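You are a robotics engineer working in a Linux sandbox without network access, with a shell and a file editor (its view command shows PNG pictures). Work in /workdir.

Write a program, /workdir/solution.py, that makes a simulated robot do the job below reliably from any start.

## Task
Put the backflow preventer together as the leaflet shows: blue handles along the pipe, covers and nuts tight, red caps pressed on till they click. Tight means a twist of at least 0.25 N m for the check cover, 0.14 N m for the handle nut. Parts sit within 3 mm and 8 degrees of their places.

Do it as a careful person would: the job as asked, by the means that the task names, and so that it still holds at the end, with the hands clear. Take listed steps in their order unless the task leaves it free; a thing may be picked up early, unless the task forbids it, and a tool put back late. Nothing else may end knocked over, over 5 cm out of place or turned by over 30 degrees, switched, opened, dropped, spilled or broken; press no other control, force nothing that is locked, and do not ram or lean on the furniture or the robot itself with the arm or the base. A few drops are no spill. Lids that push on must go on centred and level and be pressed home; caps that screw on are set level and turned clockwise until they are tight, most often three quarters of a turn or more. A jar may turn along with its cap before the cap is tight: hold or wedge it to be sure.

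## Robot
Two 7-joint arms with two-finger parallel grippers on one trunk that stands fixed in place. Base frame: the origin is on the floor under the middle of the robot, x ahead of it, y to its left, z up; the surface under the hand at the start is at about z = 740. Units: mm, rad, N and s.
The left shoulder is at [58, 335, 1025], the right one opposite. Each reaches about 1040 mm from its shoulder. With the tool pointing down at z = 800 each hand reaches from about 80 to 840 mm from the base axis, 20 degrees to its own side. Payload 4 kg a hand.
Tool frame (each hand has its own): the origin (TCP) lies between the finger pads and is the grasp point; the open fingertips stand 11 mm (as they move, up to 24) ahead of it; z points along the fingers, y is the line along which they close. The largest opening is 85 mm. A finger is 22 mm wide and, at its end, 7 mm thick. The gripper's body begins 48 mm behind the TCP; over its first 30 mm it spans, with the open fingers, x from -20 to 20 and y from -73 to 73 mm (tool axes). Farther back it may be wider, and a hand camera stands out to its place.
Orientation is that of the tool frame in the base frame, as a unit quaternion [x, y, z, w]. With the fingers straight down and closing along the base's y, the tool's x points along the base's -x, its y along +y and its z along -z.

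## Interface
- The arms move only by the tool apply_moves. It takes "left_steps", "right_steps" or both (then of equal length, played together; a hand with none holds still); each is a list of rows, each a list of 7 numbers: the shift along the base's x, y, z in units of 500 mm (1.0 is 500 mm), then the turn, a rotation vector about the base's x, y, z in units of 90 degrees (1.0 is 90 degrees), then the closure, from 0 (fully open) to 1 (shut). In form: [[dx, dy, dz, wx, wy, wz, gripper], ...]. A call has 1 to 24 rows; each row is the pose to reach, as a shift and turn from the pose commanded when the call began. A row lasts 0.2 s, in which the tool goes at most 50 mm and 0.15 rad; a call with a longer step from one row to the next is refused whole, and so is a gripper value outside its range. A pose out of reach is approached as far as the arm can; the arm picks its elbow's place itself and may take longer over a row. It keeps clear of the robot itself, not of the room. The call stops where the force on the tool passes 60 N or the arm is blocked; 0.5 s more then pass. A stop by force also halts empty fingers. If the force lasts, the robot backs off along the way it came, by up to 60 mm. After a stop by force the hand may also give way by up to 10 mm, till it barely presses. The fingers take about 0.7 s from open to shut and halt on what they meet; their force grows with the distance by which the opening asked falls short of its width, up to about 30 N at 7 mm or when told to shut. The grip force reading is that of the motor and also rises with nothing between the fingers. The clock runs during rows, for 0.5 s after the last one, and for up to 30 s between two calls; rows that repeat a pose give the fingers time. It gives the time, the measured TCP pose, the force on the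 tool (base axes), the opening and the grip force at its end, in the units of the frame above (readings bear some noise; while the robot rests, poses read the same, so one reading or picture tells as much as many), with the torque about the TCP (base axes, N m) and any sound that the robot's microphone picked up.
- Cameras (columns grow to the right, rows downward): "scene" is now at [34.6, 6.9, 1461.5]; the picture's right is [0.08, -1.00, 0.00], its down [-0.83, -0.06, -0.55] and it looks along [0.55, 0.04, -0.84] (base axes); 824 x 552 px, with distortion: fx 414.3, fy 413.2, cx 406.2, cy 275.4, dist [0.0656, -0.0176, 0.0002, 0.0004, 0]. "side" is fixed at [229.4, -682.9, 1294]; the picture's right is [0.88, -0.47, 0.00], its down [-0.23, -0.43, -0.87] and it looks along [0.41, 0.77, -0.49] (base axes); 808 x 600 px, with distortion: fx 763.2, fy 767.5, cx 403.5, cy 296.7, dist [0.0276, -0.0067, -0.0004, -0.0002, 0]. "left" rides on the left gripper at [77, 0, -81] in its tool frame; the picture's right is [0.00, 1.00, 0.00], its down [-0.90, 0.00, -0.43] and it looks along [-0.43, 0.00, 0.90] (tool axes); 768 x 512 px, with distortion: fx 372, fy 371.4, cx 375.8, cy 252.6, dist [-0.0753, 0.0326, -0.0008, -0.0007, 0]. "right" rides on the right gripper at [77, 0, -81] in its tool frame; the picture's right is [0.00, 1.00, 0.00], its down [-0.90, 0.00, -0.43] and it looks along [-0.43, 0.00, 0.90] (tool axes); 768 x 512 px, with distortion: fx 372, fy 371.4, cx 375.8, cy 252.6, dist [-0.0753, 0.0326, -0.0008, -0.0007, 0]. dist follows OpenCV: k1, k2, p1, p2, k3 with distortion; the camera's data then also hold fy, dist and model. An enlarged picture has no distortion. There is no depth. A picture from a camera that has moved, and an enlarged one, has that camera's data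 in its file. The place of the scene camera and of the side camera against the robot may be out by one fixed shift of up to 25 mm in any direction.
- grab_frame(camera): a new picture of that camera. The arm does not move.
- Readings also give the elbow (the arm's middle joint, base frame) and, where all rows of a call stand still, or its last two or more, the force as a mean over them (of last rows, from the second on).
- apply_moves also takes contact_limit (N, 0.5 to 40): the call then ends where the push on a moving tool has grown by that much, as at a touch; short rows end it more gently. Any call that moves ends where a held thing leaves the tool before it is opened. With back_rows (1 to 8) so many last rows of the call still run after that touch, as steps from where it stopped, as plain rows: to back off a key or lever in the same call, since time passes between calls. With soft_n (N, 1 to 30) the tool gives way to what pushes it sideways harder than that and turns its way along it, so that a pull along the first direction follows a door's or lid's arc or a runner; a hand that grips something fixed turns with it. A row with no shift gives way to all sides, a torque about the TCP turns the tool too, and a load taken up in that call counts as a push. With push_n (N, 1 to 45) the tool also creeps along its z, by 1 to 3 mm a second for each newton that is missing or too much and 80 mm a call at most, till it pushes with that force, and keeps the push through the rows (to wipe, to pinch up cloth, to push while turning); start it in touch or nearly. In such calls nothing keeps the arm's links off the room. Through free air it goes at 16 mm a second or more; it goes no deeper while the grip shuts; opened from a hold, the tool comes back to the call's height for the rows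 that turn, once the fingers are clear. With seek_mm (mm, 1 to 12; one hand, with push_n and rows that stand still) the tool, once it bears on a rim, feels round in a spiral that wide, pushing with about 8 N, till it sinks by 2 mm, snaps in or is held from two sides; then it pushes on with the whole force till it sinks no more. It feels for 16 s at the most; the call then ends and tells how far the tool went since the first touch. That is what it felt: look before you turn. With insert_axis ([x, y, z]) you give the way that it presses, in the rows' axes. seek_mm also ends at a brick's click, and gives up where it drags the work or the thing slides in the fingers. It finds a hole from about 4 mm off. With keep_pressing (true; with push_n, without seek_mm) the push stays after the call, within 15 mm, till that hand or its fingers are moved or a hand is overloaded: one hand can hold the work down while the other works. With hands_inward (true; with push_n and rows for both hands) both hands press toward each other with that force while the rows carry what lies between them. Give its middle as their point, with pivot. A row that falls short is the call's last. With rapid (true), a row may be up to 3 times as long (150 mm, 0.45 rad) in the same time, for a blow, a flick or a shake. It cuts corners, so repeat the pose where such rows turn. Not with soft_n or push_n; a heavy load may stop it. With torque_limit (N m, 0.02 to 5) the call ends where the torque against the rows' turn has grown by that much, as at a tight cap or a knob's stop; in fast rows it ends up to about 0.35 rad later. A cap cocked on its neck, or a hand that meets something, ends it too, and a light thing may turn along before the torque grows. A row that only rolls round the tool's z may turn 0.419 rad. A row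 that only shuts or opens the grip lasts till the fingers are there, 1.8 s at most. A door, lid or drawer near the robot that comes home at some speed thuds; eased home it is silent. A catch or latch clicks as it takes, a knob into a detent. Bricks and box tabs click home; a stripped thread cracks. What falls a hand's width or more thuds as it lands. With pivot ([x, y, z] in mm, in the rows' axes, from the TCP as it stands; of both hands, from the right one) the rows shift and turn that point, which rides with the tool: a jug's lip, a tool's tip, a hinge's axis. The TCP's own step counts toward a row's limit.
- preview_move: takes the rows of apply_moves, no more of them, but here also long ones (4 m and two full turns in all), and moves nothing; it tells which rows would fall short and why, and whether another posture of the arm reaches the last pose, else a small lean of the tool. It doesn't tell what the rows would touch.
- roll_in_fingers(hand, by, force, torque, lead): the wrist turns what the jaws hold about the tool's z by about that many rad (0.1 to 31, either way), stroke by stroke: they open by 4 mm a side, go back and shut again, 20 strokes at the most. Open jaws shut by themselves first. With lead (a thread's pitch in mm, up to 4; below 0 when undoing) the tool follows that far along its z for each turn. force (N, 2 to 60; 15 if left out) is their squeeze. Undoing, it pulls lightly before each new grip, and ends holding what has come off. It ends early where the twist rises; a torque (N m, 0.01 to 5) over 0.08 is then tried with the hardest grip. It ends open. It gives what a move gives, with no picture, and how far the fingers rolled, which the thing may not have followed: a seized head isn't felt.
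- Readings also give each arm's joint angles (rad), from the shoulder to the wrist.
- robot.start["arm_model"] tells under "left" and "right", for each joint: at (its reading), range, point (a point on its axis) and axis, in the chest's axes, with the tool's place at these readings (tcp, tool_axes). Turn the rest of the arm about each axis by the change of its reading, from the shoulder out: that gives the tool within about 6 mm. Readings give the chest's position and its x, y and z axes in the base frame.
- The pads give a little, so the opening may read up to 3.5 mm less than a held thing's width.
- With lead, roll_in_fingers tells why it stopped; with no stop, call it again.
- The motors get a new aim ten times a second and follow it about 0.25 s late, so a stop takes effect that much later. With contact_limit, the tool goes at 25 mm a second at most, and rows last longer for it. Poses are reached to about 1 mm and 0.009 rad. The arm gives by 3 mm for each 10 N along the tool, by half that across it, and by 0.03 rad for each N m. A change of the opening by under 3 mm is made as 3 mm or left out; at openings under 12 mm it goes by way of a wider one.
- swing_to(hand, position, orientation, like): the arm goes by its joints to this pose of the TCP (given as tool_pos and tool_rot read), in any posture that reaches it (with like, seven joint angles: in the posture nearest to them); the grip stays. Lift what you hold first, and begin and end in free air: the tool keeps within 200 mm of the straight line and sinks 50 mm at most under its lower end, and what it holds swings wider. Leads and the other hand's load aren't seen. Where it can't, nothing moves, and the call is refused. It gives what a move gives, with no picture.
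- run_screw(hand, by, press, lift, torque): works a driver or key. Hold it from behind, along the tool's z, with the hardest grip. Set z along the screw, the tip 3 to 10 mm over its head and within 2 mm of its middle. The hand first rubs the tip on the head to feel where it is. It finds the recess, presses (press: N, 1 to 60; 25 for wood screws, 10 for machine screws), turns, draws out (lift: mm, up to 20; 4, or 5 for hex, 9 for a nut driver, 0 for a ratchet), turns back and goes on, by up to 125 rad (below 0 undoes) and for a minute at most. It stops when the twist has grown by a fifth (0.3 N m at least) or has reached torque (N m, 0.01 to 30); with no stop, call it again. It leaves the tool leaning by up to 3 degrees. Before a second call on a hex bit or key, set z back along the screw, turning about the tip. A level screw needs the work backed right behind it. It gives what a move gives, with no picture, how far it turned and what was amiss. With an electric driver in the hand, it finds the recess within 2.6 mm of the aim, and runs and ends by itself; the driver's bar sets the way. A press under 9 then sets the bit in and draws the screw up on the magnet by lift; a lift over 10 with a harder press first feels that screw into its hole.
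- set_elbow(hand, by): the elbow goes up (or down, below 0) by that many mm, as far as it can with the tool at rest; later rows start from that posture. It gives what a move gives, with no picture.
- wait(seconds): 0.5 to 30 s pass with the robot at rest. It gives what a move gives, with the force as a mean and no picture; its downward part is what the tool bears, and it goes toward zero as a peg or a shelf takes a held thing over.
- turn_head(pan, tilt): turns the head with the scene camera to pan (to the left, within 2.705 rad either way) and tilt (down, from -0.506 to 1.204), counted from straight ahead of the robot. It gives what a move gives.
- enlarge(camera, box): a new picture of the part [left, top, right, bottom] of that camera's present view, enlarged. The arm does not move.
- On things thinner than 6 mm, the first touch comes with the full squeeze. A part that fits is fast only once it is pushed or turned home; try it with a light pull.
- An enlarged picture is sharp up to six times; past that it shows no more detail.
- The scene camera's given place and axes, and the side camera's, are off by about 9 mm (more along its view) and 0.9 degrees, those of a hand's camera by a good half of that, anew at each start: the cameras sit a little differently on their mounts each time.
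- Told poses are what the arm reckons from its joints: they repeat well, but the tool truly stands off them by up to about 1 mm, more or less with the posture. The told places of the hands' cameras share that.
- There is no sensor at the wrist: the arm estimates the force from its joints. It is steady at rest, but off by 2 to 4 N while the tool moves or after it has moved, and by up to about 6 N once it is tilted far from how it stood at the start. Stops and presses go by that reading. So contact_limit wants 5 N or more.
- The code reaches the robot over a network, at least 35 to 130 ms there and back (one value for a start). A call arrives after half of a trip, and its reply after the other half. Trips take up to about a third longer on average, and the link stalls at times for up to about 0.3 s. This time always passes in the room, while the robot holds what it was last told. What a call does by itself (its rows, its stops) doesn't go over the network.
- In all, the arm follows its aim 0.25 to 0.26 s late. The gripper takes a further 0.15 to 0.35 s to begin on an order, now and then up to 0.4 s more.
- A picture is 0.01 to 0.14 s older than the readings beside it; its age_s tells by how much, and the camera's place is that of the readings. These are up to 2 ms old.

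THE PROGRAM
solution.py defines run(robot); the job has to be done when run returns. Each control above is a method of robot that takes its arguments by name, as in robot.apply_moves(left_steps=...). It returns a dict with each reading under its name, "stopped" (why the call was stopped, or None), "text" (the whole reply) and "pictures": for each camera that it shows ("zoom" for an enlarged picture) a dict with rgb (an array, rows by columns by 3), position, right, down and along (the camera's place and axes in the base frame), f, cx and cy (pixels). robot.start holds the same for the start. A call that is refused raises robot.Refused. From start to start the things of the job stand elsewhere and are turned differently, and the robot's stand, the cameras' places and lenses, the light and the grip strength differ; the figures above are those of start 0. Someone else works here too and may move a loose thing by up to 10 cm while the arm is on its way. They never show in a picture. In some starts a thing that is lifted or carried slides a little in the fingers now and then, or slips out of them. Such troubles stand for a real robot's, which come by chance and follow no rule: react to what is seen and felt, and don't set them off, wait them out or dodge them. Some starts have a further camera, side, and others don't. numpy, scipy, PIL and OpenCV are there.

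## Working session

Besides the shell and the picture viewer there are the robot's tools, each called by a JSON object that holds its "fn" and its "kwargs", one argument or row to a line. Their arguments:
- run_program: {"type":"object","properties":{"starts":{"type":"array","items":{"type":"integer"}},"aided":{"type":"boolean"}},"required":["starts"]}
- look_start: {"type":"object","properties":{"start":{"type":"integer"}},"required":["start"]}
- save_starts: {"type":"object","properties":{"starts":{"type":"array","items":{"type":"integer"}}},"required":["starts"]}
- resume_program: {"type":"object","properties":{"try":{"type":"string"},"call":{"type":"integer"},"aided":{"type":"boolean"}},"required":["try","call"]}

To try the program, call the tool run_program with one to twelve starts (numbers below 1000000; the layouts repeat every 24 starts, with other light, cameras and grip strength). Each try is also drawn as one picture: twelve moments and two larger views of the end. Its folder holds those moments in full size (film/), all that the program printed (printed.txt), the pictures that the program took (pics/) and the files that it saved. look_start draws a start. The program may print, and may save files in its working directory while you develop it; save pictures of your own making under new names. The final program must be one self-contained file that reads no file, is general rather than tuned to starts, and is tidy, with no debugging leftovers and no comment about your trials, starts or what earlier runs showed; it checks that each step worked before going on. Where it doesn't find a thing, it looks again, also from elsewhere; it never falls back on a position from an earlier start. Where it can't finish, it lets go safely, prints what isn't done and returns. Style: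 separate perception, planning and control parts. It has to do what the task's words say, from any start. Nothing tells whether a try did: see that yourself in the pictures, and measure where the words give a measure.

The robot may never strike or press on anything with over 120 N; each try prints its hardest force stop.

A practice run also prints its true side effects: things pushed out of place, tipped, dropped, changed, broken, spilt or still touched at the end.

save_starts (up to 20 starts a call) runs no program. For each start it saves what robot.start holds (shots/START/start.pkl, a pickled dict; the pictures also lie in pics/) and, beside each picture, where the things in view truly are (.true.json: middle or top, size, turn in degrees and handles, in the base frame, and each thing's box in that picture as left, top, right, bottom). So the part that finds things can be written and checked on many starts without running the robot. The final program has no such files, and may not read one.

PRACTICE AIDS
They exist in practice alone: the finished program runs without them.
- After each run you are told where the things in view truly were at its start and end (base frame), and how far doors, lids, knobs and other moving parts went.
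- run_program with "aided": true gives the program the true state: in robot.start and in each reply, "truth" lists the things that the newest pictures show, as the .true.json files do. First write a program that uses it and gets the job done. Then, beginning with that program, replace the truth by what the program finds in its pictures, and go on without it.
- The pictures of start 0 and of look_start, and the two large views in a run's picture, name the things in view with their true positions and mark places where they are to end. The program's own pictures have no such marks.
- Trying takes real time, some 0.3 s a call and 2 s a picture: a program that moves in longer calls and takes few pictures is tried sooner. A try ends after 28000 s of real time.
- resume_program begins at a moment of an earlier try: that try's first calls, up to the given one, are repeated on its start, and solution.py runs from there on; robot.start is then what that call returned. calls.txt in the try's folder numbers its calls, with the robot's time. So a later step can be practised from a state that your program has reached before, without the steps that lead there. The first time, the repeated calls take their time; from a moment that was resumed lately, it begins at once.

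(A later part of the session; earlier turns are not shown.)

```bash
cd /workdir && cat src/30_vision.py src/32_find.py
```

```text
# ======================================================================================
# Perception: pictures, and fitting shapes to their edges
# ======================================================================================

CAMERA_PITCH = np.radians(25.5)
CAMERA_MOUNT = pose((77, 0, -81), turn(-CAMERA_PITCH * Y) @ turn(np.pi / 2 * UP))
STANCE_ERROR = 0.35
GLINT = 0.6 * UP                    # from the middle of a wire to the light on it


def tints(rgb):
    """For each pixel the logarithms of red over green, of blue over green, and of the brightness."""
    red, green, blue = cv2.split(cv2.log(cv2.GaussianBlur(np.float32(rgb), (0, 0), 0.8) + 6))
    return red - green, blue - green, (red + green + blue) / 3


def table_tint(rgb):
    """The commonest green in a picture, which tells the camera's colour cast."""
    samples, tint = np.dstack(tints(rgb)[:2])[::4, ::4].reshape(-1, 2), np.array([-0.15, -0.17])
    for width in (0.12, 0.1, 0.07, 0.05, 0.04, 0.04):
        tint = np.average(samples, 0, np.exp(-0.5 * ((samples - tint) ** 2).sum(1) / width ** 2) + 1e-12)
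    return tint


def likeness(name, red, blue, light):
    """How much each pixel has the colour of this thing, from its tints against the table's."""
    if name == "table":
        return rise(np.hypot(red - 0.02, blue + 0.015), 0.13, 0.08)
    if name == "wood":
        return rise(red - 0.3 * blue, 0.1, 0.15) * rise(red, 0.62, 0.52) * rise(blue, 0.06, 0.0)
    if name == "plate":
        return rise(np.hypot(red - 0.04, blue - 0.22), 0.15, 0.09) * rise(light, 0.1, -0.1)
    if name == "cap":
        return rise(red + 0.8 * blue, 0.45, 0.75)
    if name == "handle":
        return rise(blue - red, 0.3, 0.55)
    if name == "poppet":
        return rise(-blue - 1.6 * red, -0.15, 0.1) * rise(-blue, 0.25, 0.45)
    if name == "cover":
        return rise(red - blue, 0.7, 0.95) * rise(-blue - 1.6 * red, 0.05, -0.15) * rise(red + 0.8 * blue, 0.5, 0.3)
    grey = rise(blue + 0.75 * red, 0.0, 0.18) * rise(red, 0.04, 0.1) * rise(red, 0.55, 0.4)
    if name == "gasket":
        return grey * rise(light, -0.3, -0.6)
    if name == "seat":
        return grey * rise(blue, -0.15, -0.05) * rise(light, -0.7, -0.3)
    return grey * rise(blue, -0.3, -0.05)


class View:
    """A hand camera's picture without distortion, and where it was taken from."""

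    def __init__(self, picture, tool, mount, tint, opening):
        self.focal = np.array([picture["f"], picture.get("fy", picture["f"])], float)
        self.centre = np.array([picture["cx"], picture["cy"]], float)
        self.rgb = np.asarray(picture["rgb"])
        if picture.get("dist") is not None:
            matrix = np.array([[self.focal[0], 0, self.centre[0]], [0, self.focal[1], self.centre[1]], [0, 0, 1]])
            self.rgb = cv2.undistort(self.rgb, matrix, np.array(picture["dist"], float))
        self.size = np.array(self.rgb.shape[1::-1])
        self.tool, self.mount, self.tint, self.fingers = tool, mount, tint, fingers_shape(opening)
        self.layers = []

    @property
    def pose(self):
        return self.tool @ self.mount

    @property
    def eye(self):
        return self.pose[:3, 3]

    @cached_property
    def colours(self):
        """The picture's tints against the table's. Warm colours that are overexposed get their red back."""
        red, blue, light = tints(self.rgb)
        red, blue = red - np.float32(self.tint[0]), blue - np.float32(self.tint[1])
        red[(self.rgb[..., 0] > 250) & (blue < -0.08) & (red < 0.3)] = 0.3
        table = np.hypot(red, blue) < 0.06
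        return red, blue, light - (np.median(light[table]) if table.mean() > 0.05 else np.median(light) - 0.15)

    def clear_of(self, solids=()):
        """1 where the picture shows neither the fingers nor one of these solids, else 0."""
        mask = np.ones(self.rgb.shape[:2], np.uint8)
        for shape, where in [(self.fingers, self.tool), *solids]:
            corners = np.clip(self.project(apply(where, shape.vertices)), -2e4, 2e4).round().astype(np.int32)
            for face in corners[shape.faces[shape.facing(apply(inverse(where), self.eye))]]:
                cv2.fillConvexPoly(mask, face, 0)
        return cv2.erode(mask, np.ones((5, 5)), borderValue=0).astype(np.float32)

    def pixels(self, local):
        return local[..., :2] / np.maximum(local[..., 2:], 1.0) * self.focal + self.centre

    def project(self, points):
        return self.pixels(apply(inverse(self.pose), points))

    def scale(self, point):
        """Pixels for each mm at this point."""
        return self.focal[0] / max(apply(inverse(self.pose), point)[2], 20.0)

    def shows(self, points, hiders=()):
        """Which of the points are in the picture, and neither behind the fingers nor behind these solids."""
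        pixels = self.project(points)
        shown = (pixels > 4).all(1) & (pixels < self.size - 5).all(1)
        for shape, where in [(self.fingers, self.tool), *hiders]:
            shown &= ~shape.hides(apply(inverse(where), self.eye), apply(inverse(where), points))
        return shown

    def layer(self, depth):
        """The smoothed picture, halved so many times."""
        while len(self.layers) <= depth:
            self.layers.append(cv2.pyrDown(self.layers[-1]) if self.layers
                               else cv2.GaussianBlur(self.rgb.astype(np.float32), (0, 0), 0.8))
        return self.layers[depth]

    def glints(self, point):
        """How much brighter and redder each pixel is than its surroundings, on the scale of a wire at this point."""
        red, _, light = self.colours
        image = np.float32(light + 4 * np.minimum(red, 0.2))
        fine, coarse = (cv2.GaussianBlur(image, (0, 0), width * self.scale(point)) for width in (0.4, 1.4))
        return np.tanh((fine - coarse) / 0.15) * self.clear_of()

    def edges_across(self, pixels, normals, reach):
        """The strongest edges that cross short lines: their offsets in pixels, weights and pixel size."""
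        depth = int(np.clip(np.ceil(np.log2(reach / 9)), 0, 3))
        steps = np.arange(-np.ceil(reach / 2 ** depth) - 2, np.ceil(reach / 2 ** depth) + 3)
        line = pixels[:, None] / 2 ** depth + steps[:, None] * normals[:, None]
        profile = 0
        for aside in (-2, 0, 2):
            where = (line + aside * normals[:, None, ::-1] * (1, -1)).astype(np.float32)
            profile += cv2.remap(self.layer(depth), where, None, cv2.INTER_LINEAR, borderMode=cv2.BORDER_REPLICATE) / 3
        slope = np.linalg.norm(profile[:, 2:] - profile[:, :-2], axis=2) / 2
        a, b, c = slope[:, :-2], slope[:, 1:-1], slope[:, 2:]
        strength = np.where((b > a) & (b >= c), b, 0)
        offset = steps[2:-2] + np.clip(0.5 * (a - c) / np.minimum(a - 2 * b + c, -1e-6), -0.5, 0.5)
        best = np.argsort(-strength, 1)[:, :4]
        strength = np.take_along_axis(strength, best, 1) ** 2
        return np.take_along_axis(offset, best, 1) * 2 ** depth, strength / (strength + 30), 2 ** depth


def play_about(lever, axes, shifts, turns):
    """Rows of shift and turn for a pose that may slide along these axes, and turn round them with this lever."""
    return np.array([np.r_[size * axis, 0, 0, 0] for size, axis in zip(shifts, axes)]
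                    + [size * np.r_[np.cross(axis, lever), axis] for size, axis in zip(turns, axes)])


@dataclass
class Fit:
    pose: np.ndarray
    match: float = 0.0              # the share of the outline that lies on edges in the pictures
    outline: float = 0.0            # how many points of outline were looked at
    mount_error: tuple = (0.0,) * 6


def edge_evidence(shape, where, view, camera, reach, hiders):
    """For points on the shape's outline: how its shift and turn, and the camera's, move each across
    its edge, and the picture's edges near it. All are in pixels of the layer that was searched."""
    eye, scale = camera[:3, 3], view.scale(where[:3, 3])
    spacing = max(5.0, 0.6 * reach * scale) / view.focal[0]
    local, along = shape.on_edges(*shape.outline(apply(inverse(where), eye), spacing))
    points, along = apply(where, local), along @ where[:3, :3].T
    keep = view.shows(points, hiders)
    if keep.sum() < 4:
        return None
    points, seen, along = points[keep], apply(inverse(camera), points[keep]), along[keep] @ camera[:3, :3]
    pixels = view.pixels(seen)
    normals = unit(view.pixels(seen + 0.01 * along) - pixels)[:, ::-1] * (1, -1)
    offsets, weights, size = view.edges_across(pixels, normals, max(reach * scale, 3.0))
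    pull = np.c_[normals * view.focal, -(normals * (pixels - view.centre)).sum(1)] / seen[:, 2:] / size
    outer = pull @ camera[:3, :3].T
    return (np.c_[outer, np.cross(points - where[:3, 3], outer)], -np.c_[pull, np.cross(seen, pull)],
            offsets / size, weights)


def fit_shape(shape, guess, views, doubt, reaches, hiders=(), stance=STANCE_ERROR, mount_doubt=None):
    """Moves the shape till its edges lie on the pictures' edges.

    doubt is how far the guess may be out (six standard deviations, or their covariance); reaches are the
    distances at which edges are sought, pass by pass. The tool may stand off each told pose by stance.
    With mount_doubt, the camera's seat on the hand is fitted too."""
    stations = [tuple(view.tool[:3, 3]) for view in views]
    slots = [12 + 3 * list(dict.fromkeys(stations)).index(station) for station in stations]
    spread = np.full(max(slots) + 3, max(stance, 1e-6))
    spread[6:12] = 1e-6 if mount_doubt is None else mount_doubt
    prior = np.diag(spread ** -2.0)
    prior[:6, :6] = np.linalg.inv(doubt if np.ndim(doubt) == 2 else np.diag(np.square(doubt)))
    state, match = np.zeros(len(spread)), 0.0
    for reach in reaches:
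        rows = []
        for view, slot in zip(views, slots):
            camera = shifted(view.pose, state[slot:slot + 3]) @ nudged(np.eye(4), state[6:12])
            evidence = edge_evidence(shape, nudged(guess, state[:6]), view, camera, reach, hiders)
            if evidence:
                slope = np.zeros((len(evidence[0]), len(state)))
                slope[:, :6], slope[:, 6:12], slope[:, slot:slot + 3] = *evidence[:2], -evidence[0][:, :3]
                rows.append((slope, *evidence[2:]))
        if not rows:
            return Fit(guess)
        slope, offsets, weights = map(np.concatenate, zip(*rows))
        step = np.zeros(len(state))
        for width in np.geomspace(max(np.abs(offsets).max() / 2, 1.0), 1.0, 7):
            share = weights * np.exp(-0.5 * ((offsets - (slope @ step)[:, None]) / width) ** 2)
            total = share.sum(1)
            trust = total / (total + 0.15) / (2 * width) ** 2
            step = np.linalg.solve(slope.T @ (slope * trust[:, None]) + prior,
                                   slope.T @ (trust * (share * offsets).sum(1) / (total + 1e-9)) - prior @ state)
        state, match = state + step, float(share.max(1).mean())
    return Fit(nudged(guess, state[:6]), match, len(offsets), state[6:12])


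def spring_pose(middle, axis, like):
    """The spring's pose with this middle and axis that is turned least from another."""
    return pose(middle, swing(like[:3, 2], axis) @ like[:3, :3]) @ pose(-SPRING.middle)


def fit_wire(guess, views, moves):
    """Moves the spring till its wire runs along the pictures' glints; the shiny wire shows no true outline.

    The rows of moves are the shifts and turns by which the guess may be out. The best of many random poses
    are kept and scattered anew, ever less widely."""
    chance, wire, middle = np.random.default_rng(0), wire_points(np.linspace(-4, 4, 75)), apply(guess, SPRING.middle)
    glints, best = [view.glints(middle) for view in views], np.zeros((1, len(moves) + 2))
    for scatter in np.r_[1, np.geomspace(0.4, 0.02, 13)]:
        states = best[chance.integers(len(best), size=3000)]
        states += scatter * chance.normal(size=states.shape) * chance.random((len(states), 1)) ** 0.5
        steps, spin, screw = states[:, 2:] @ moves, 3 * states[:, :1], 2 * states[:, 1:2]
        rots = Rotation.from_rotvec(steps[:, 3:]).as_matrix() @ guess[:3, :3]
        origins = guess[:3, 3] + steps[:, :3] + rots[:, :, 2] * (SPRING.middle[2] + screw * 4.95 / (2 * np.pi))
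        rots = rots @ Rotation.from_rotvec((spin + screw) * UP).as_matrix()
        points = wire @ rots.transpose(0, 2, 1) + origins[:, None] + GLINT
        scores = np.mean([cv2.remap(image, np.float32(view.project(points)), None, cv2.INTER_LINEAR).mean(1)
                          for view, image in zip(views, glints)], 0)
        order = np.argsort(0.008 * np.square(states[:, 1:]).sum(1) - scores)
        best = states[order[:150]]
    return Fit(spring_pose(origins[order[0]], rots[order[0], :, 2], guess), 1.25 * float(scores[order[0]]))


# ======================================================================================
# Perception: maps of the table, and finding the body and the parts
# ======================================================================================

CELL, MAP_CORNER, MAP_SHAPE = 2.0, np.array([180.0, -680.0]), (420, 760)


def cells(points):
    """The map's row and column under each point."""
    index = np.clip(np.rint((points[..., :2] - MAP_CORNER) / CELL), 0, np.array(MAP_SHAPE) - 1).astype(np.intp)
    return index[..., 0], index[..., 1]


def cell_points(rows, columns, height):
    return np.stack([MAP_CORNER[0] + CELL * rows, MAP_CORNER[1] + CELL * columns, height + 0 * rows], -1)


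def disc(radius):
    return cv2.getStructuringElement(cv2.MORPH_ELLIPSE, (2 * round(radius / CELL) + 1,) * 2)


def map_to_picture(view, height):
    """The homography from the map, at this height, to the view's pixels."""
    plane = np.array([[0, CELL, MAP_CORNER[0]], [CELL, 0, MAP_CORNER[1]], [0, 0, height], [0, 0, 1]])
    return np.c_[np.diag([*view.focal, 1])[:, :2], [*view.centre, 1]] @ inverse(view.pose)[:3] @ plane


def from_above(view, image, height):
    """An image of the view laid onto the map, as if all in it were at this height."""
    return cv2.warpPerspective(image, map_to_picture(view, height), MAP_SHAPE[::-1],
                               flags=cv2.INTER_LINEAR | cv2.WARP_INVERSE_MAP)


class Survey:
    """Views of the table, with what is already known in them left out."""

    def __init__(self, views, known=()):
        self.views, self.known, self.clear = views, list(known), [view.clear_of(known) for view in views]

    def leave_out(self, solids):
        self.known += solids
        self.clear = [clear * view.clear_of(solids) for view, clear in zip(self.views, self.clear)]

    def confine(self, area):
        """Leaves out what does not stand against this area of the table."""
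        for view, clear in zip(self.views, self.clear):
            clear *= cv2.warpPerspective(np.uint8(area), map_to_picture(view, TABLE), tuple(map(int, view.size)))

    def showing(self, point, count):
        """The nearest views that show the point and what is round it."""
        around = point + 15 * np.array([X, Y, -X, -Y])
        views = [view for view, clear in zip(self.views, self.clear) if view.shows(around).all()
                 and clear[tuple(np.int32(view.project(around).T[::-1]))].any()]
        return sorted(views, key=lambda view: length(view.eye - point))[:count]

    def images(self, *names):
        return [clear * np.minimum(sum(likeness(name, *view.colours) for name in names), 1)
                for view, clear in zip(self.views, self.clear)]

    def laid(self, images, height):
        return np.array([from_above(view, image, height) for view, image in zip(self.views, images)])

    def agreed(self, images, height):
        """The mean of the images over the views that show each cell at this height."""
        return self.laid(images, height).sum(0) / (self.laid(self.clear, height).sum(0) + 0.3)


def stamp(heights, shape, where):
    """Raises a map of heights to a solid's upper faces."""
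    points = apply(where, shape.vertices)
    faces = shape.faces[shape.normals @ where[2, :3] > 0.01]
    tops, layer = points[faces, 2].max(1), np.zeros_like(heights)
    corners = np.rint((points[:, 1::-1] - MAP_CORNER[::-1]) / CELL).astype(np.int32)
    for k in np.argsort(tops):
        cv2.fillConvexPoly(layer, corners[faces[k]], float(tops[k]))
    np.maximum(heights, layer, out=heights)


@dataclass
class Ground:
    """The fixed things: the heights of table, boards and whatever is large; where the table is, and where bare."""
    heights: np.ndarray
    top: np.ndarray
    bare: np.ndarray


def hull(points):
    """The map of the convex hull of these (column, row) cells."""
    return cv2.fillConvexPoly(np.zeros(MAP_SHAPE, np.uint8), cv2.convexHull(np.int32(points)), 1) > 0


def opened(image, radius):
    """The map without what is narrower than a disc of this radius."""
    return cv2.morphologyEx(np.float32(image), cv2.MORPH_OPEN, disc(radius))


def closed(image, radius):
    """The map without the gaps that are narrower than a disc of this radius."""
    return cv2.morphologyEx(np.float32(image), cv2.MORPH_CLOSE, disc(radius))


def map_ground(survey, body):
    """A cell is as high as the lowest point over it through which table, board or cloth was seen.
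    What is taller than the cloth is the leaflet, which leans away from the robot."""
    table, plate = survey.images("table"), np.zeros(MAP_SHAPE, np.float32)
    stamp(plate, block((-172, -72, 0), (172, 72, 1)), body)
    green = opened(survey.agreed(table, TABLE) > 0.5, 8) > 0
    corners = np.argwhere(green)[:, ::-1]
    top, room = hull(corners), hull(np.vstack([corners, corners * (1, 0)]))
    wood = opened((survey.agreed(survey.images("wood"), BOARD) > 0.5) & top & (plate == 0), 8)
    patches, _ = ndimage.label(opened(closed(wood, 14), 36))
    boards = np.zeros(MAP_SHAPE, bool)
    for patch in np.flatnonzero(np.bincount(patches.ravel()) * CELL ** 2 > 8000)[1:]:
        boards |= hull(np.rint(cv2.boxPoints(cv2.minAreaRect(np.float32(np.argwhere(patches == patch)[:, ::-1])))))
    cloth = cv2.dilate(opened(survey.agreed(survey.images("cap"), CLOTH - 30) > 0.4, 15), disc(30)) > 0
    lowest = np.float32(np.select([boards | (plate > 0) | ~top, cloth], [TABLE, CLOTH], TALL))
    bare, beside = np.zeros(MAP_SHAPE, bool), cv2.dilate(np.uint8(green), disc(30)) & top
    for view, seen in zip(survey.views, survey.laid(table, TABLE) * beside > 0.8):
        bare |= seen
        eye = (view.eye[1::-1] - MAP_CORNER[::-1]) / CELL
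        for height in np.arange(TABLE, min(TALL, view.eye[2] - 50), 15):
            shrink = (view.eye[2] - height) / (view.eye[2] - TABLE)
            through = cv2.warpAffine(np.uint8(seen & green | boards), np.c_[shrink * np.eye(2), (1 - shrink) * eye],
                                     MAP_SHAPE[::-1]) > 0
            lowest[through] = np.minimum(lowest[through], height)
    lowest[bare] = TABLE
    large = np.minimum(lowest, cv2.dilate(opened(closed(lowest, 4), 40), disc(20)))
    ramp = 2 * CELL * np.arange(MAP_SHAPE[0])[:, None]
    large = np.where(large > CLOTH + 40, np.minimum.accumulate(large - ramp) + ramp, large)
    return Ground(np.float32(np.select([~room, boards], [TALL, BOARD], large)), top, bare & ~boards)


def find_body(survey, shape=BODY, mount_doubt=None):
    """Finds the plate by its colour, then fits the body's shape to it either way round."""
    plate = survey.agreed(survey.images("plate"), TABLE + 10)[::2, ::2]
    offsets = np.moveaxis(np.mgrid[-48:49, -48:49], 0, -1) * 2 * CELL
    guesses = []
    for yaw in np.radians(np.arange(0, 180, 3)):
        along, across = np.abs(offsets @ level(yaw)[:2]), np.abs(offsets @ level(yaw + np.pi / 2)[:2])
        inside = (along < 160) & (across < 60)
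        score = cv2.filter2D(plate, -1, np.float32(inside) * 2 - ((along < 176) & (across < 76)),
                             borderType=cv2.BORDER_CONSTANT)
        guesses.append((score.max(), yaw, np.unravel_index(score.argmax(), score.shape)))
    _, yaw, (row, column) = max(guesses)
    middle = cell_points(2 * row, 2 * column, TABLE)
    views = survey.showing(middle, 3)
    return max((fit_shape(shape, pose(middle, turn(a * UP)), views, [10, 10, 0.1, 1e-3, 1e-3, 0.08], [12, 8, 5, 3, 2],
                          stance=STANCE_ERROR if mount_doubt is None else 3.0, mount_doubt=mount_doubt)
                for a in (yaw, yaw + np.pi)), key=lambda fit: fit.match)


def colour_patches(kind, survey, area):
    """The points of the area at which the views agree best on a patch of the part's colour and size."""
    images, size = survey.images(kind.name), np.hypot(*kind.shape.vertices[:, :2].T).max()
    heights, scores = TABLE + kind.middle[2] + np.arange(0, 21, 5), []
    for height in heights:
        colour = survey.agreed(images, height) ** 1.5
        scores.append(cv2.filter2D(colour - opened(colour, size + 4), -1, disc(size) / disc(size).sum()))
    best = np.max(scores, 0) * area
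    while best.max() > 0.04:
        row, column = np.unravel_index(best.argmax(), MAP_SHAPE)
        yield cell_points(row, column, heights[np.argmax([score[row, column] for score in scores])])
        cv2.circle(best, (int(column), int(row)), round(1.4 * kind.radius / CELL), 0, -1)


SIGHT_LINES = sphere(np.radians(12))


@lru_cache(None)
def templates(kind):
    """The attitudes in which a part is sought; and, for each line of sight, points of its outline,
    their directions, and points of its surface, all about its middle."""
    axes = [axis for axis in sphere(np.radians(15)) if axis[2] > -1e-6 or not kind.two_way]
    spins = np.arange(0, kind.spin - 1e-6, np.radians(15)) if kind.spin else [0.0]
    attitudes = np.array([swing(UP, axis) @ turn(spin * UP) for axis in axes for spin in spins])
    shape, looks = kind.shape.at(-kind.middle), []
    for eye in SIGHT_LINES * 250:
        edge, share = shape.outline(eye, kind.radius / 250 / 12)
        chosen = np.linspace(0, len(edge), 64, False).astype(int)
        looks.append((*shape.on_edges(edge[chosen], share[chosen]), shape.surface(eye, 24)))
    return (attitudes, *map(np.array, zip(*looks)))


def template_scores(kind, view, near, offsets, pixel):
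    """How well the view bears out the part in each attitude, with its middle at each offset from near."""
    attitudes, *looks = templates(kind)
    distance = length(view.eye - near)
    frame = swing(view.pose[:3, 2], near - view.eye) @ view.pose[:3, :3]

    def flat(points):
        local = points @ frame
        return local[..., :2] * distance / (distance + local[..., 2:]) / pixel

    shifts = np.rint(flat(offsets)).astype(int)
    play = np.abs(shifts).max()
    half = play + int(1.15 * kind.radius / pixel) + 2
    grid = np.moveaxis(np.mgrid[-half:half + 1, -half:half + 1], 0, -1)
    where = view.project(near + grid * pixel @ frame[:, :2].T).astype(np.float32)
    depth = int(np.clip(np.log2(1.3 * pixel * view.scale(near)), 0, 3))
    patch = cv2.remap(view.layer(depth), where / 2 ** depth, None, cv2.INTER_LINEAR)
    slopes = np.gradient(patch, axis=(0, 1))
    tensor = ((slopes[0] + 1j * slopes[1]) ** 2).sum(2)
    channels = [abs(tensor) / (abs(tensor) + 120) * np.cos(np.angle(tensor) / 2 - k * np.pi / 8) ** 6 for k in range(8)]
    channels.append(likeness(kind.name, *(cv2.remap(tint, where, None, cv2.INTER_LINEAR) for tint in view.colours)))
    shown = view.shows((near + grid * pixel @ frame[:, :2].T).reshape(-1, 3)).reshape(grid.shape[:2])
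    windows = np.lib.stride_tricks.sliding_window_view(np.float32(np.where(shown, channels, 0.3)),
                                                       (2 * play + 1,) * 2, (1, 2))
    line = np.argmax((view.eye - near) @ attitudes @ SIGHT_LINES.T, 1)
    outline, along, surface = (look[line] @ attitudes.transpose(0, 2, 1) for look in looks)
    along = along @ frame
    channel = np.rint(np.arctan2(-along[..., 0], along[..., 1]) / (np.pi / 8)).astype(int) % 8
    total = 0
    for points, channel, weight in ((outline, channel, 1.0), (surface, np.full(surface.shape[:2], 8), 0.5)):
        index = np.rint(flat(points)).astype(int) + half - play
        total += weight * sum(windows[channel[:, k], index[:, k, 0], index[:, k, 1]]
                              for k in range(points.shape[1])) / points.shape[1]
    return total[:, shifts[:, 0] + play, shifts[:, 1] + play]


def standing_out(part, views):
    """How much more of the part's colour the views show inside its outline than just outside."""
    gains = [0.0]
    for view in views:
        corners, rim = view.project(apply(part.pose, part.kind.shape.vertices)), 5 * view.scale(part.middle)
        low = np.int32(np.clip(corners.min(0) - rim, 0, view.size - 1))
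        high = np.int32(np.clip(corners.max(0) + rim, low + 1, view.size))
        colour = likeness(part.kind.name, *(tint[low[1]:high[1], low[0]:high[0]] for tint in view.colours))
        outside = np.ones(colour.shape, np.uint8)
        for face in np.int32(np.rint(corners - low))[part.kind.shape.faces]:
            cv2.fillConvexPoly(outside, face, 0)
        away = cv2.distanceTransform(outside, cv2.DIST_L2, 3) / rim
        inner, outer = colour[away == 0], colour[(away > 0.25) & (away < 1)]
        if len(inner) and len(outer):
            gains.append(inner.mean() - outer.mean())
    return max(float(np.sum(gains)) / (len(views) + 0.3), 0.0)


def recognise(kind, views, near, within, hiders=()):
    """The pose, with its middle within so many mm of near, in which the part explains the views best."""
    pixel = max(kind.radius / 16, 0.7)
    steps = np.arange(-round(within / pixel), round(within / pixel) + 1) * pixel
    offsets = np.array(list(itertools.product(steps, steps, steps[::2])))
    attitudes = templates(kind)[0]
    scores = sum(template_scores(kind, view, near, offsets, pixel) for view in views)
    lowest = (attitudes[:, 2] @ (kind.shape.vertices - kind.middle).T).min(1)
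    scores[lowest[:, None] + offsets[:, 2] + near[2] < TABLE - 3] = 0
    best, axes = scores.max(1), attitudes[:, :, 2]
    chosen = [np.argmax(best * (axes[:, 2] > 0.999))]
    for _ in range(5):
        chosen.append(np.argmax(best))
        alike = axes @ axes[chosen[-1]]
        best = best * ((np.abs(alike) if kind.two_way else alike) < 0.93)
    finest = 2.5 / max(view.scale(near) for view in views)
    found = []
    for rank, k in enumerate(chosen):
        guess = pose(near + offsets[scores[k].argmax()], attitudes[k])
        lean = 0.15 if rank else 1e-3
        fit = fit_shape(kind.shape.at(-kind.middle), guess, views, [3, 3, 3, lean, lean, 0.15],
                        np.geomspace(2.5 * pixel, min(finest, pixel), 5), hiders)
        part = Part(kind, fit.pose @ pose(-kind.middle), fit.match)
        found.append(((fit.match - 0.15) * fit.outline ** 0.5 * (0.3 + standing_out(part, views))
                      * (1.0 if rank else 1.08), rank, part))
    return max(found)[2]


def candidates(kind, survey, area, count):
    """What may be parts of this kind in an area of the map, each with its rating."""
    rated = []
    for point in itertools.islice(colour_patches(kind, survey, area), count):
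        views = survey.showing(point, 4)
        if views:
            part = recognise(kind, views, point, 10, survey.known[:1])
            rated.append((part.match * (0.3 + standing_out(part, views)), part))
    return rated


def strays(kind, views, assembly):
    """What may be parts of this kind that have fallen onto the plate."""
    body, area = assembly[0][1], np.zeros(MAP_SHAPE, np.float32)
    stamp(area, block((-166, -66, 0), (166, 66, 1)), body)
    return candidates(kind, Survey(views, [(FITTINGS, body), *assembly[1:]]), area > 0, 6)


def find_parts(survey, ground, wanted, dismissed, others=()):
    """The likeliest so many parts of each kind, among those in the survey and these other candidates.

    Kinds that are easily told come first and are then left out. A part comes later where a closer look
    has found none before."""
    def rank(rating, part):
        return -rating * 0.5 ** sum(old.kind is part.kind and length(old.middle - part.middle) < 15
                                    for old in dismissed)

    tall = (ground.heights > BOARD) & (cv2.dilate(ground.heights, disc(80)) > CLOTH + 40)
    survey.confine(cv2.erode(np.uint8(ground.top), disc(6)))
    area = cv2.erode(np.uint8(ground.top), disc(40), borderValue=0) & cv2.erode(np.uint8(~tall), disc(12))
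    parts = []
    for kind in (COVER, HANDLE, POPPET, CAP, SEAT, GASKET, SPRING, NUT):
        rated = candidates(kind, survey, area, wanted[kind] and wanted[kind] + 6)
        chosen = []
        for rating, part in sorted(rated + [pair for pair in others if pair[1].kind is kind], key=lambda p: rank(*p)):
            part.rating = rating  #DEV
            if rating > 0.22 and all(length((other.middle - part.middle)[:2]) > 12 for other in chosen):
                chosen.append(part)
        find_parts.extra[kind] = chosen[wanted[kind]:]  #DEV
        parts += chosen[:wanted[kind]]
        survey.leave_out([part.solid for part in chosen[:wanted[kind]]])
    return parts
find_parts.extra = {}  #DEV
```

```bash
cd /workdir && cat src/34_measure.py src/40_arm.py
```

```text
# ======================================================================================
# Perception: measuring things from close by
# ======================================================================================

MOUNT_DOUBT = [4, 4, 8, 0.01, 0.01, 0.01]


def fit_mount(views, body, hiders=()):
    """From wide and enlarged views in turn: the body's fit and the camera's seat on the hand."""
    for these, doubt, reaches in ((views[::2], [15, 15, 2, 0.003, 0.003, 0.1], [20, 14, 9, 5, 3, 2]),
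                                  (views, [5, 5, 2, 0.002, 0.002, 0.1], [4, 2, 1, 0.6, 0.4])):
        fit = fit_shape(BODY, body, these, doubt, reaches, hiders, mount_doubt=MOUNT_DOUBT)
        body, mount = fit.pose, views[0].mount @ nudged(np.eye(4), np.array(fit.mount_error))
        for view in views:
            view.mount = mount
    return fit, mount


def refit_wire(spring, views, shift):
    """The spring fitted by its wire: from where it is thought to be, and if that fails from lying level there."""
    def fit_from(guess):
        lever = -guess[:3, :3] @ SPRING.middle
        return fit_wire(guess, views, play_about(lever, np.eye(3), [2.5 * shift] * 3, [0.17 * shift] * 3))

    fit, axis = fit_from(spring.pose), spring.pose[:3, 2]
    middle = spring.middle - UP * min(abs(axis[2]) * SPRING.middle[2], spring.middle[2] - TABLE - 7.7)
    for by in np.radians([0, 30, -30, 60, -60, 90]) if shift > 1 else ():
        if fit.match < 0.45 or (by == 0 and 0.1 < abs(axis[2]) < 0.95):
            lying = spring_pose(middle, level(heading(axis) + by), spring.pose)
            fit = max(fit, fit_from(lying), key=lambda fit: fit.match)
    middle, axis = apply(fit.pose, SPRING.middle), fit.pose[:3, 2]
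    axis = UP * np.sign(axis[2]) if length(axis[:2]) < 0.04 else axis
    return Part(SPRING, spring_pose(middle, axis, spring.pose), fit.match)


def refit_outline(part, views, hiders, shift):
    """The part fitted by its outline. One that stands straight is kept so; one sunk in a surface is put back on it."""
    lean, reaches = 0.05 if part.tilt > 0.02 else 1e-3, [2, 1, 0.6, 0.4]
    fit = fit_shape(part.kind.shape, part.pose, views, [shift, shift, shift, lean, lean, 0.05], reaches, hiders)
    found = Part(part.kind, fit.pose, fit.match)
    for surface in (TABLE, BOARD):
        if 0.7 < surface - found.foot < 5:
            fit = fit_shape(part.kind.shape, shifted(found.pose, (surface - found.foot) * UP), views,
                            [shift, shift, 0.01, lean / 5, lean / 5, 0.05], reaches, hiders)
            return Part(part.kind, fit.pose, fit.match)
    return found


def refit(part, views, hiders=(), shift=1.5):
    """The part fitted anew, from a pose that is out by about this shift."""
    found = refit_outline(part, views, hiders, shift)
    if part.kind is not SPRING:
        return found
    by_wire = refit_wire(part, views, shift)
    return found if np.sin(found.tilt) < 0.02 and found.match > by_wire.match else by_wire


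def find_near(kind, views, near, hiders):
    """The part that close-ups show near a point. It must stand out by its colour as well as fit their edges."""
    part = refit(recognise(kind, views, near, 13, hiders), views, hiders)
    part.match *= rise(standing_out(part, views), 0.02, 0.14)
    return part


def convincing(part):
    """Whether a fit is good enough to act on."""
    return part.match > (0.5 if part.kind is NUT else 0.36)


def refit_body(body, views, hiders):
    """The body fitted to views from one place: from where it was, and if that fits badly from round there too."""
    best = fit_shape(BODY, body, views, [2, 2, 1, 0.002, 0.002, 0.01],
                     [2, 1, 0.6, 0.4] if len(views) > 1 else [5, 3, 1.5, 0.8], hiders, stance=0)
    for shift in (0 * X, X, -X, Y, -Y):
        if best.match < 0.5:
            rough = fit_shape(BODY, shifted(body, 6 * shift), views[:1], [6, 6, 0.5, 0.002, 0.002, 0.04],
                              [10, 6, 3, 1.5], hiders, stance=0)
            fit = fit_shape(BODY, rough.pose, views, [2, 2, 1, 0.002, 0.002, 0.01], [2, 1, 0.6, 0.4], hiders, stance=0)
            best = max(best, fit, key=lambda fit: fit.match)
    return best


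def fit_load(load, hold, view, play=1.0):
    """A held part's pose in the tool's frame. The pads centre it; it may have slid or pivoted between them."""
    guess = view.tool @ load.pose
    lever = guess[:3, 3] - apply(view.tool, (fingertip(hold.width) - 4) * UP)
    shifts, turns = ((1.5,) * 3, (0.06,) * 3) if hold is WALL_PINCH else ((play, 0.3, play), (0.01, 0.03 * play, 0.02))
    moves = play_about(lever, view.tool[:3, :3].T, shifts, turns)
    if load.kind is SPRING:
        fit = fit_wire(guess, [view], moves)
    else:
        fit = fit_shape(load.kind.shape, guess, [view], moves.T @ moves, np.geomspace(2.5 * play, 0.3, 5), stance=0)
    return Part(load.kind, inverse(view.tool) @ fit.pose, fit.match)


def colour_share(part, views, hiders):
    """How much of the part's surface in sight has the colour that it should have."""
    samples = []
    for view in views:
        points = apply(part.pose, part.kind.shape.surface(apply(inverse(part.pose), view.eye), 400))
        columns, rows = np.int32(view.project(points[view.shows(points, hiders)])).T
        samples += list(likeness(part.kind.name, *(tint[rows, columns] for tint in view.colours)))
    return float(np.sum(samples)) / max(len(samples), 10)


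def fit_at_place(kind, where, views, hiders):
    """The best fit of a part that should be at about this pose, turned anyhow if it is screwed on.
    The edges of an empty place may fit too, so the match counts only with the right colour."""
    spins = np.radians([0, 15, 30, 45] if kind.tight else [0])
    fit = max((fit_shape(kind.shape, where @ pose(rot=turn(spin * UP)), views, [0.6, 0.6, 2.5, 0.03, 0.03, 0.12],
                         [2.5, 1.5, 0.8, 0.4], hiders) for spin in spins), key=lambda fit: fit.match)
    return Part(kind, fit.pose, fit.match * rise(colour_share(Part(kind, fit.pose), views, hiders), 0.03, 0.13))


def offsets(part, body, place):
    """How far a part is off its place: sideways, upward, and in angle."""
    local = Part(part.kind, inverse(body) @ part.pose)
    local = local.flipped() if part.kind.two_way and local.tilt > np.pi / 2 else local
    askew = abs(wrap(heading(local.pose[:3, 0]), np.pi)) if part.kind is HANDLE else 0
    return length(local.middle[:2] - place), local.pose[2, 3] - part.kind.home, max(local.tilt, askew)


def sits_home(part, body, place):
    aside, above, angle = offsets(part, body, place)
    return convincing(part) and aside < 2.5 and abs(above) < (4 if part.kind is SPRING else 2.8) and angle < 0.125


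def is_started(part, body, place):
    """Whether a part sits so that pressing or turning will bring it home."""
    aside, above, angle = offsets(part, body, place)
    if part.kind is GASKET:
        return aside < 9 and above < 16 and angle < 0.6
    return (part.kind is CAP or part.kind.tight) and aside < 3 and above < 11 and angle < 0.17


# ======================================================================================
# Planning: what an arm can reach, and by which way
# ======================================================================================

DOWN = np.diag([-1.0, 1.0, -1.0])


def tool_rot(yaw, lean=(0, 0, 0)):
    """The tool turned by yaw from its resting orientation, then leant by a horizontal rotation vector."""
    return turn(lean) @ turn(yaw * UP) @ DOWN


def yaw_and_lean(rot):
    lean = rotvec_of(swing(-UP, rot[:, 2])) if rot[2, 2] > -1 + 1e-10 else np.zeros(3)
    return heading((turn(-lean) @ rot @ DOWN)[:, 0]), lean


def between(start, goal, step, turn_step, laps=0):
    """Poses along the straight line from start to goal, which turn the short way round and so many laps more."""
    (yaw0, lean0), (yaw1, lean1) = yaw_and_lean(start[:3, :3]), yaw_and_lean(goal[:3, :3])
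    shift, by = goal[:3, 3] - start[:3, 3], wrap(yaw1 - yaw0) + 2 * np.pi * laps
    count = int(np.ceil(max(length(shift) / step, np.hypot(by, length(lean1 - lean0)) / turn_step, 1)))
    return [pose(start[:3, 3] + shift * t, tool_rot(yaw0 + by * t, lean0 + (lean1 - lean0) * t))
            for t in np.arange(1, count + 1) / count]


class Reach:
    """A shoulder-elbow-wrist model of one arm, with the elbow up."""

    def __init__(self, model, chest):
        point = np.array(model["point"])
        self.shoulder = point[1] + chest
        self.upper, self.fore = length(point[3] - point[1]), length(point[5] - point[3])
        self.hand = length(model["tcp"] - point[5])
        self.roll_sign = -np.sign(np.dot(model["axis"][6], np.array(model["tool_axes"])[2]))
        self.bend_limit = model["range"][5][1]
        self.missed = []

    def wrist(self, tool):
        return tool[:3, 3] - self.hand * tool[:3, 2]

    def azimuth(self, point):
        return heading(point - self.shoulder)

    def elbow(self, tool):
        line = self.wrist(tool) - self.shoulder
        span, along = length(line), unit(line)
        near = min((span ** 2 + self.upper ** 2 - self.fore ** 2) / (2 * span), self.upper)
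        return self.shoulder + near * along + np.sqrt(self.upper ** 2 - near ** 2) * unit(UP - along[2] * along)

    def ring(self, tool):
        """The wrist's level distance from the shoulder, and the least and most that it may be at that height."""
        line = self.wrist(tool) - self.shoulder
        least = max(280 ** 2 - line[2] ** 2, self.fore ** 2 - (self.upper - line[2]) ** 2, 150 ** 2) ** 0.5
        return length(line[:2]), least, max((self.upper + self.fore - 12) ** 2 - line[2] ** 2, 0) ** 0.5

    def spare(self, tool):
        """How far, in mm, the pose is from being out of reach; below zero if it is."""
        out, least, most = self.ring(tool)
        bend = angle_between(self.wrist(tool) - self.elbow(tool), tool[:3, 2])
        return min(most - out, out - least, (self.bend_limit - 0.08 - bend) * 200)

    def strain(self, *tools):
        """A cost for working in these poses. It grows near the arm's limits, the sooner the more the tool leans,
        with a wrist bent backward, and near poses that the arm has failed to reach."""
        spare = min(self.spare(tool) for tool in tools)
        twist = abs(self.twist(tools[0])) if spare > 0 else np.inf
        if twist > 2.9:
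            return np.inf
        return (0.3 * max(25 - spare, 0) + 0.5 * twist + 14 * max(twist - 2.4 + 1.2 * (1 + tools[0][2, 2]), 0)
                + 40 * max(-0.1 - np.dot(*self.hinge(tools[0])), 0)
                + sum(40 for other in self.missed if apart(other, tools[0]) < 80))

    def pulled_in(self, tool):
        """The nearest pose at this height that the arm reaches with ease."""
        out, least, most = self.ring(tool)
        return shifted(tool, (np.clip(out, least + 20, most - 6) - out) * level(self.azimuth(self.wrist(tool))))

    def hinge(self, tool):
        """The wrist's axis of bending, as long as the sine of the bend; and that axis with the hand hanging down."""
        return (np.cross(tool[:3, 2], unit(self.wrist(tool) - self.elbow(tool))),
                np.cross(level(self.azimuth(self.wrist(tool))), UP))

    def twist(self, tool):
        """The last joint's angle: zero with the camera on the far side, growing with yaw."""
        hinge, across = self.hinge(tool)
        hinge = hinge * np.sign(hinge @ across) + 0.1 * across
        return -float(np.arctan2(hinge @ tool[:3, 0], hinge @ tool[:3, 1]))

    def laps(self, start, goal, twist):
        """The whole turns to add to the short way from start to goal, for the last joint to stay in its range."""
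        twist += wrap(self.twist(start) - twist)
        twist += (wrap(yaw_and_lean(goal[:3, :3])[0] - yaw_and_lean(start[:3, :3])[0])
                  - wrap(self.azimuth(self.wrist(goal)) - self.azimuth(self.wrist(start))))
        return round((self.twist(goal) - twist) / (2 * np.pi))
```

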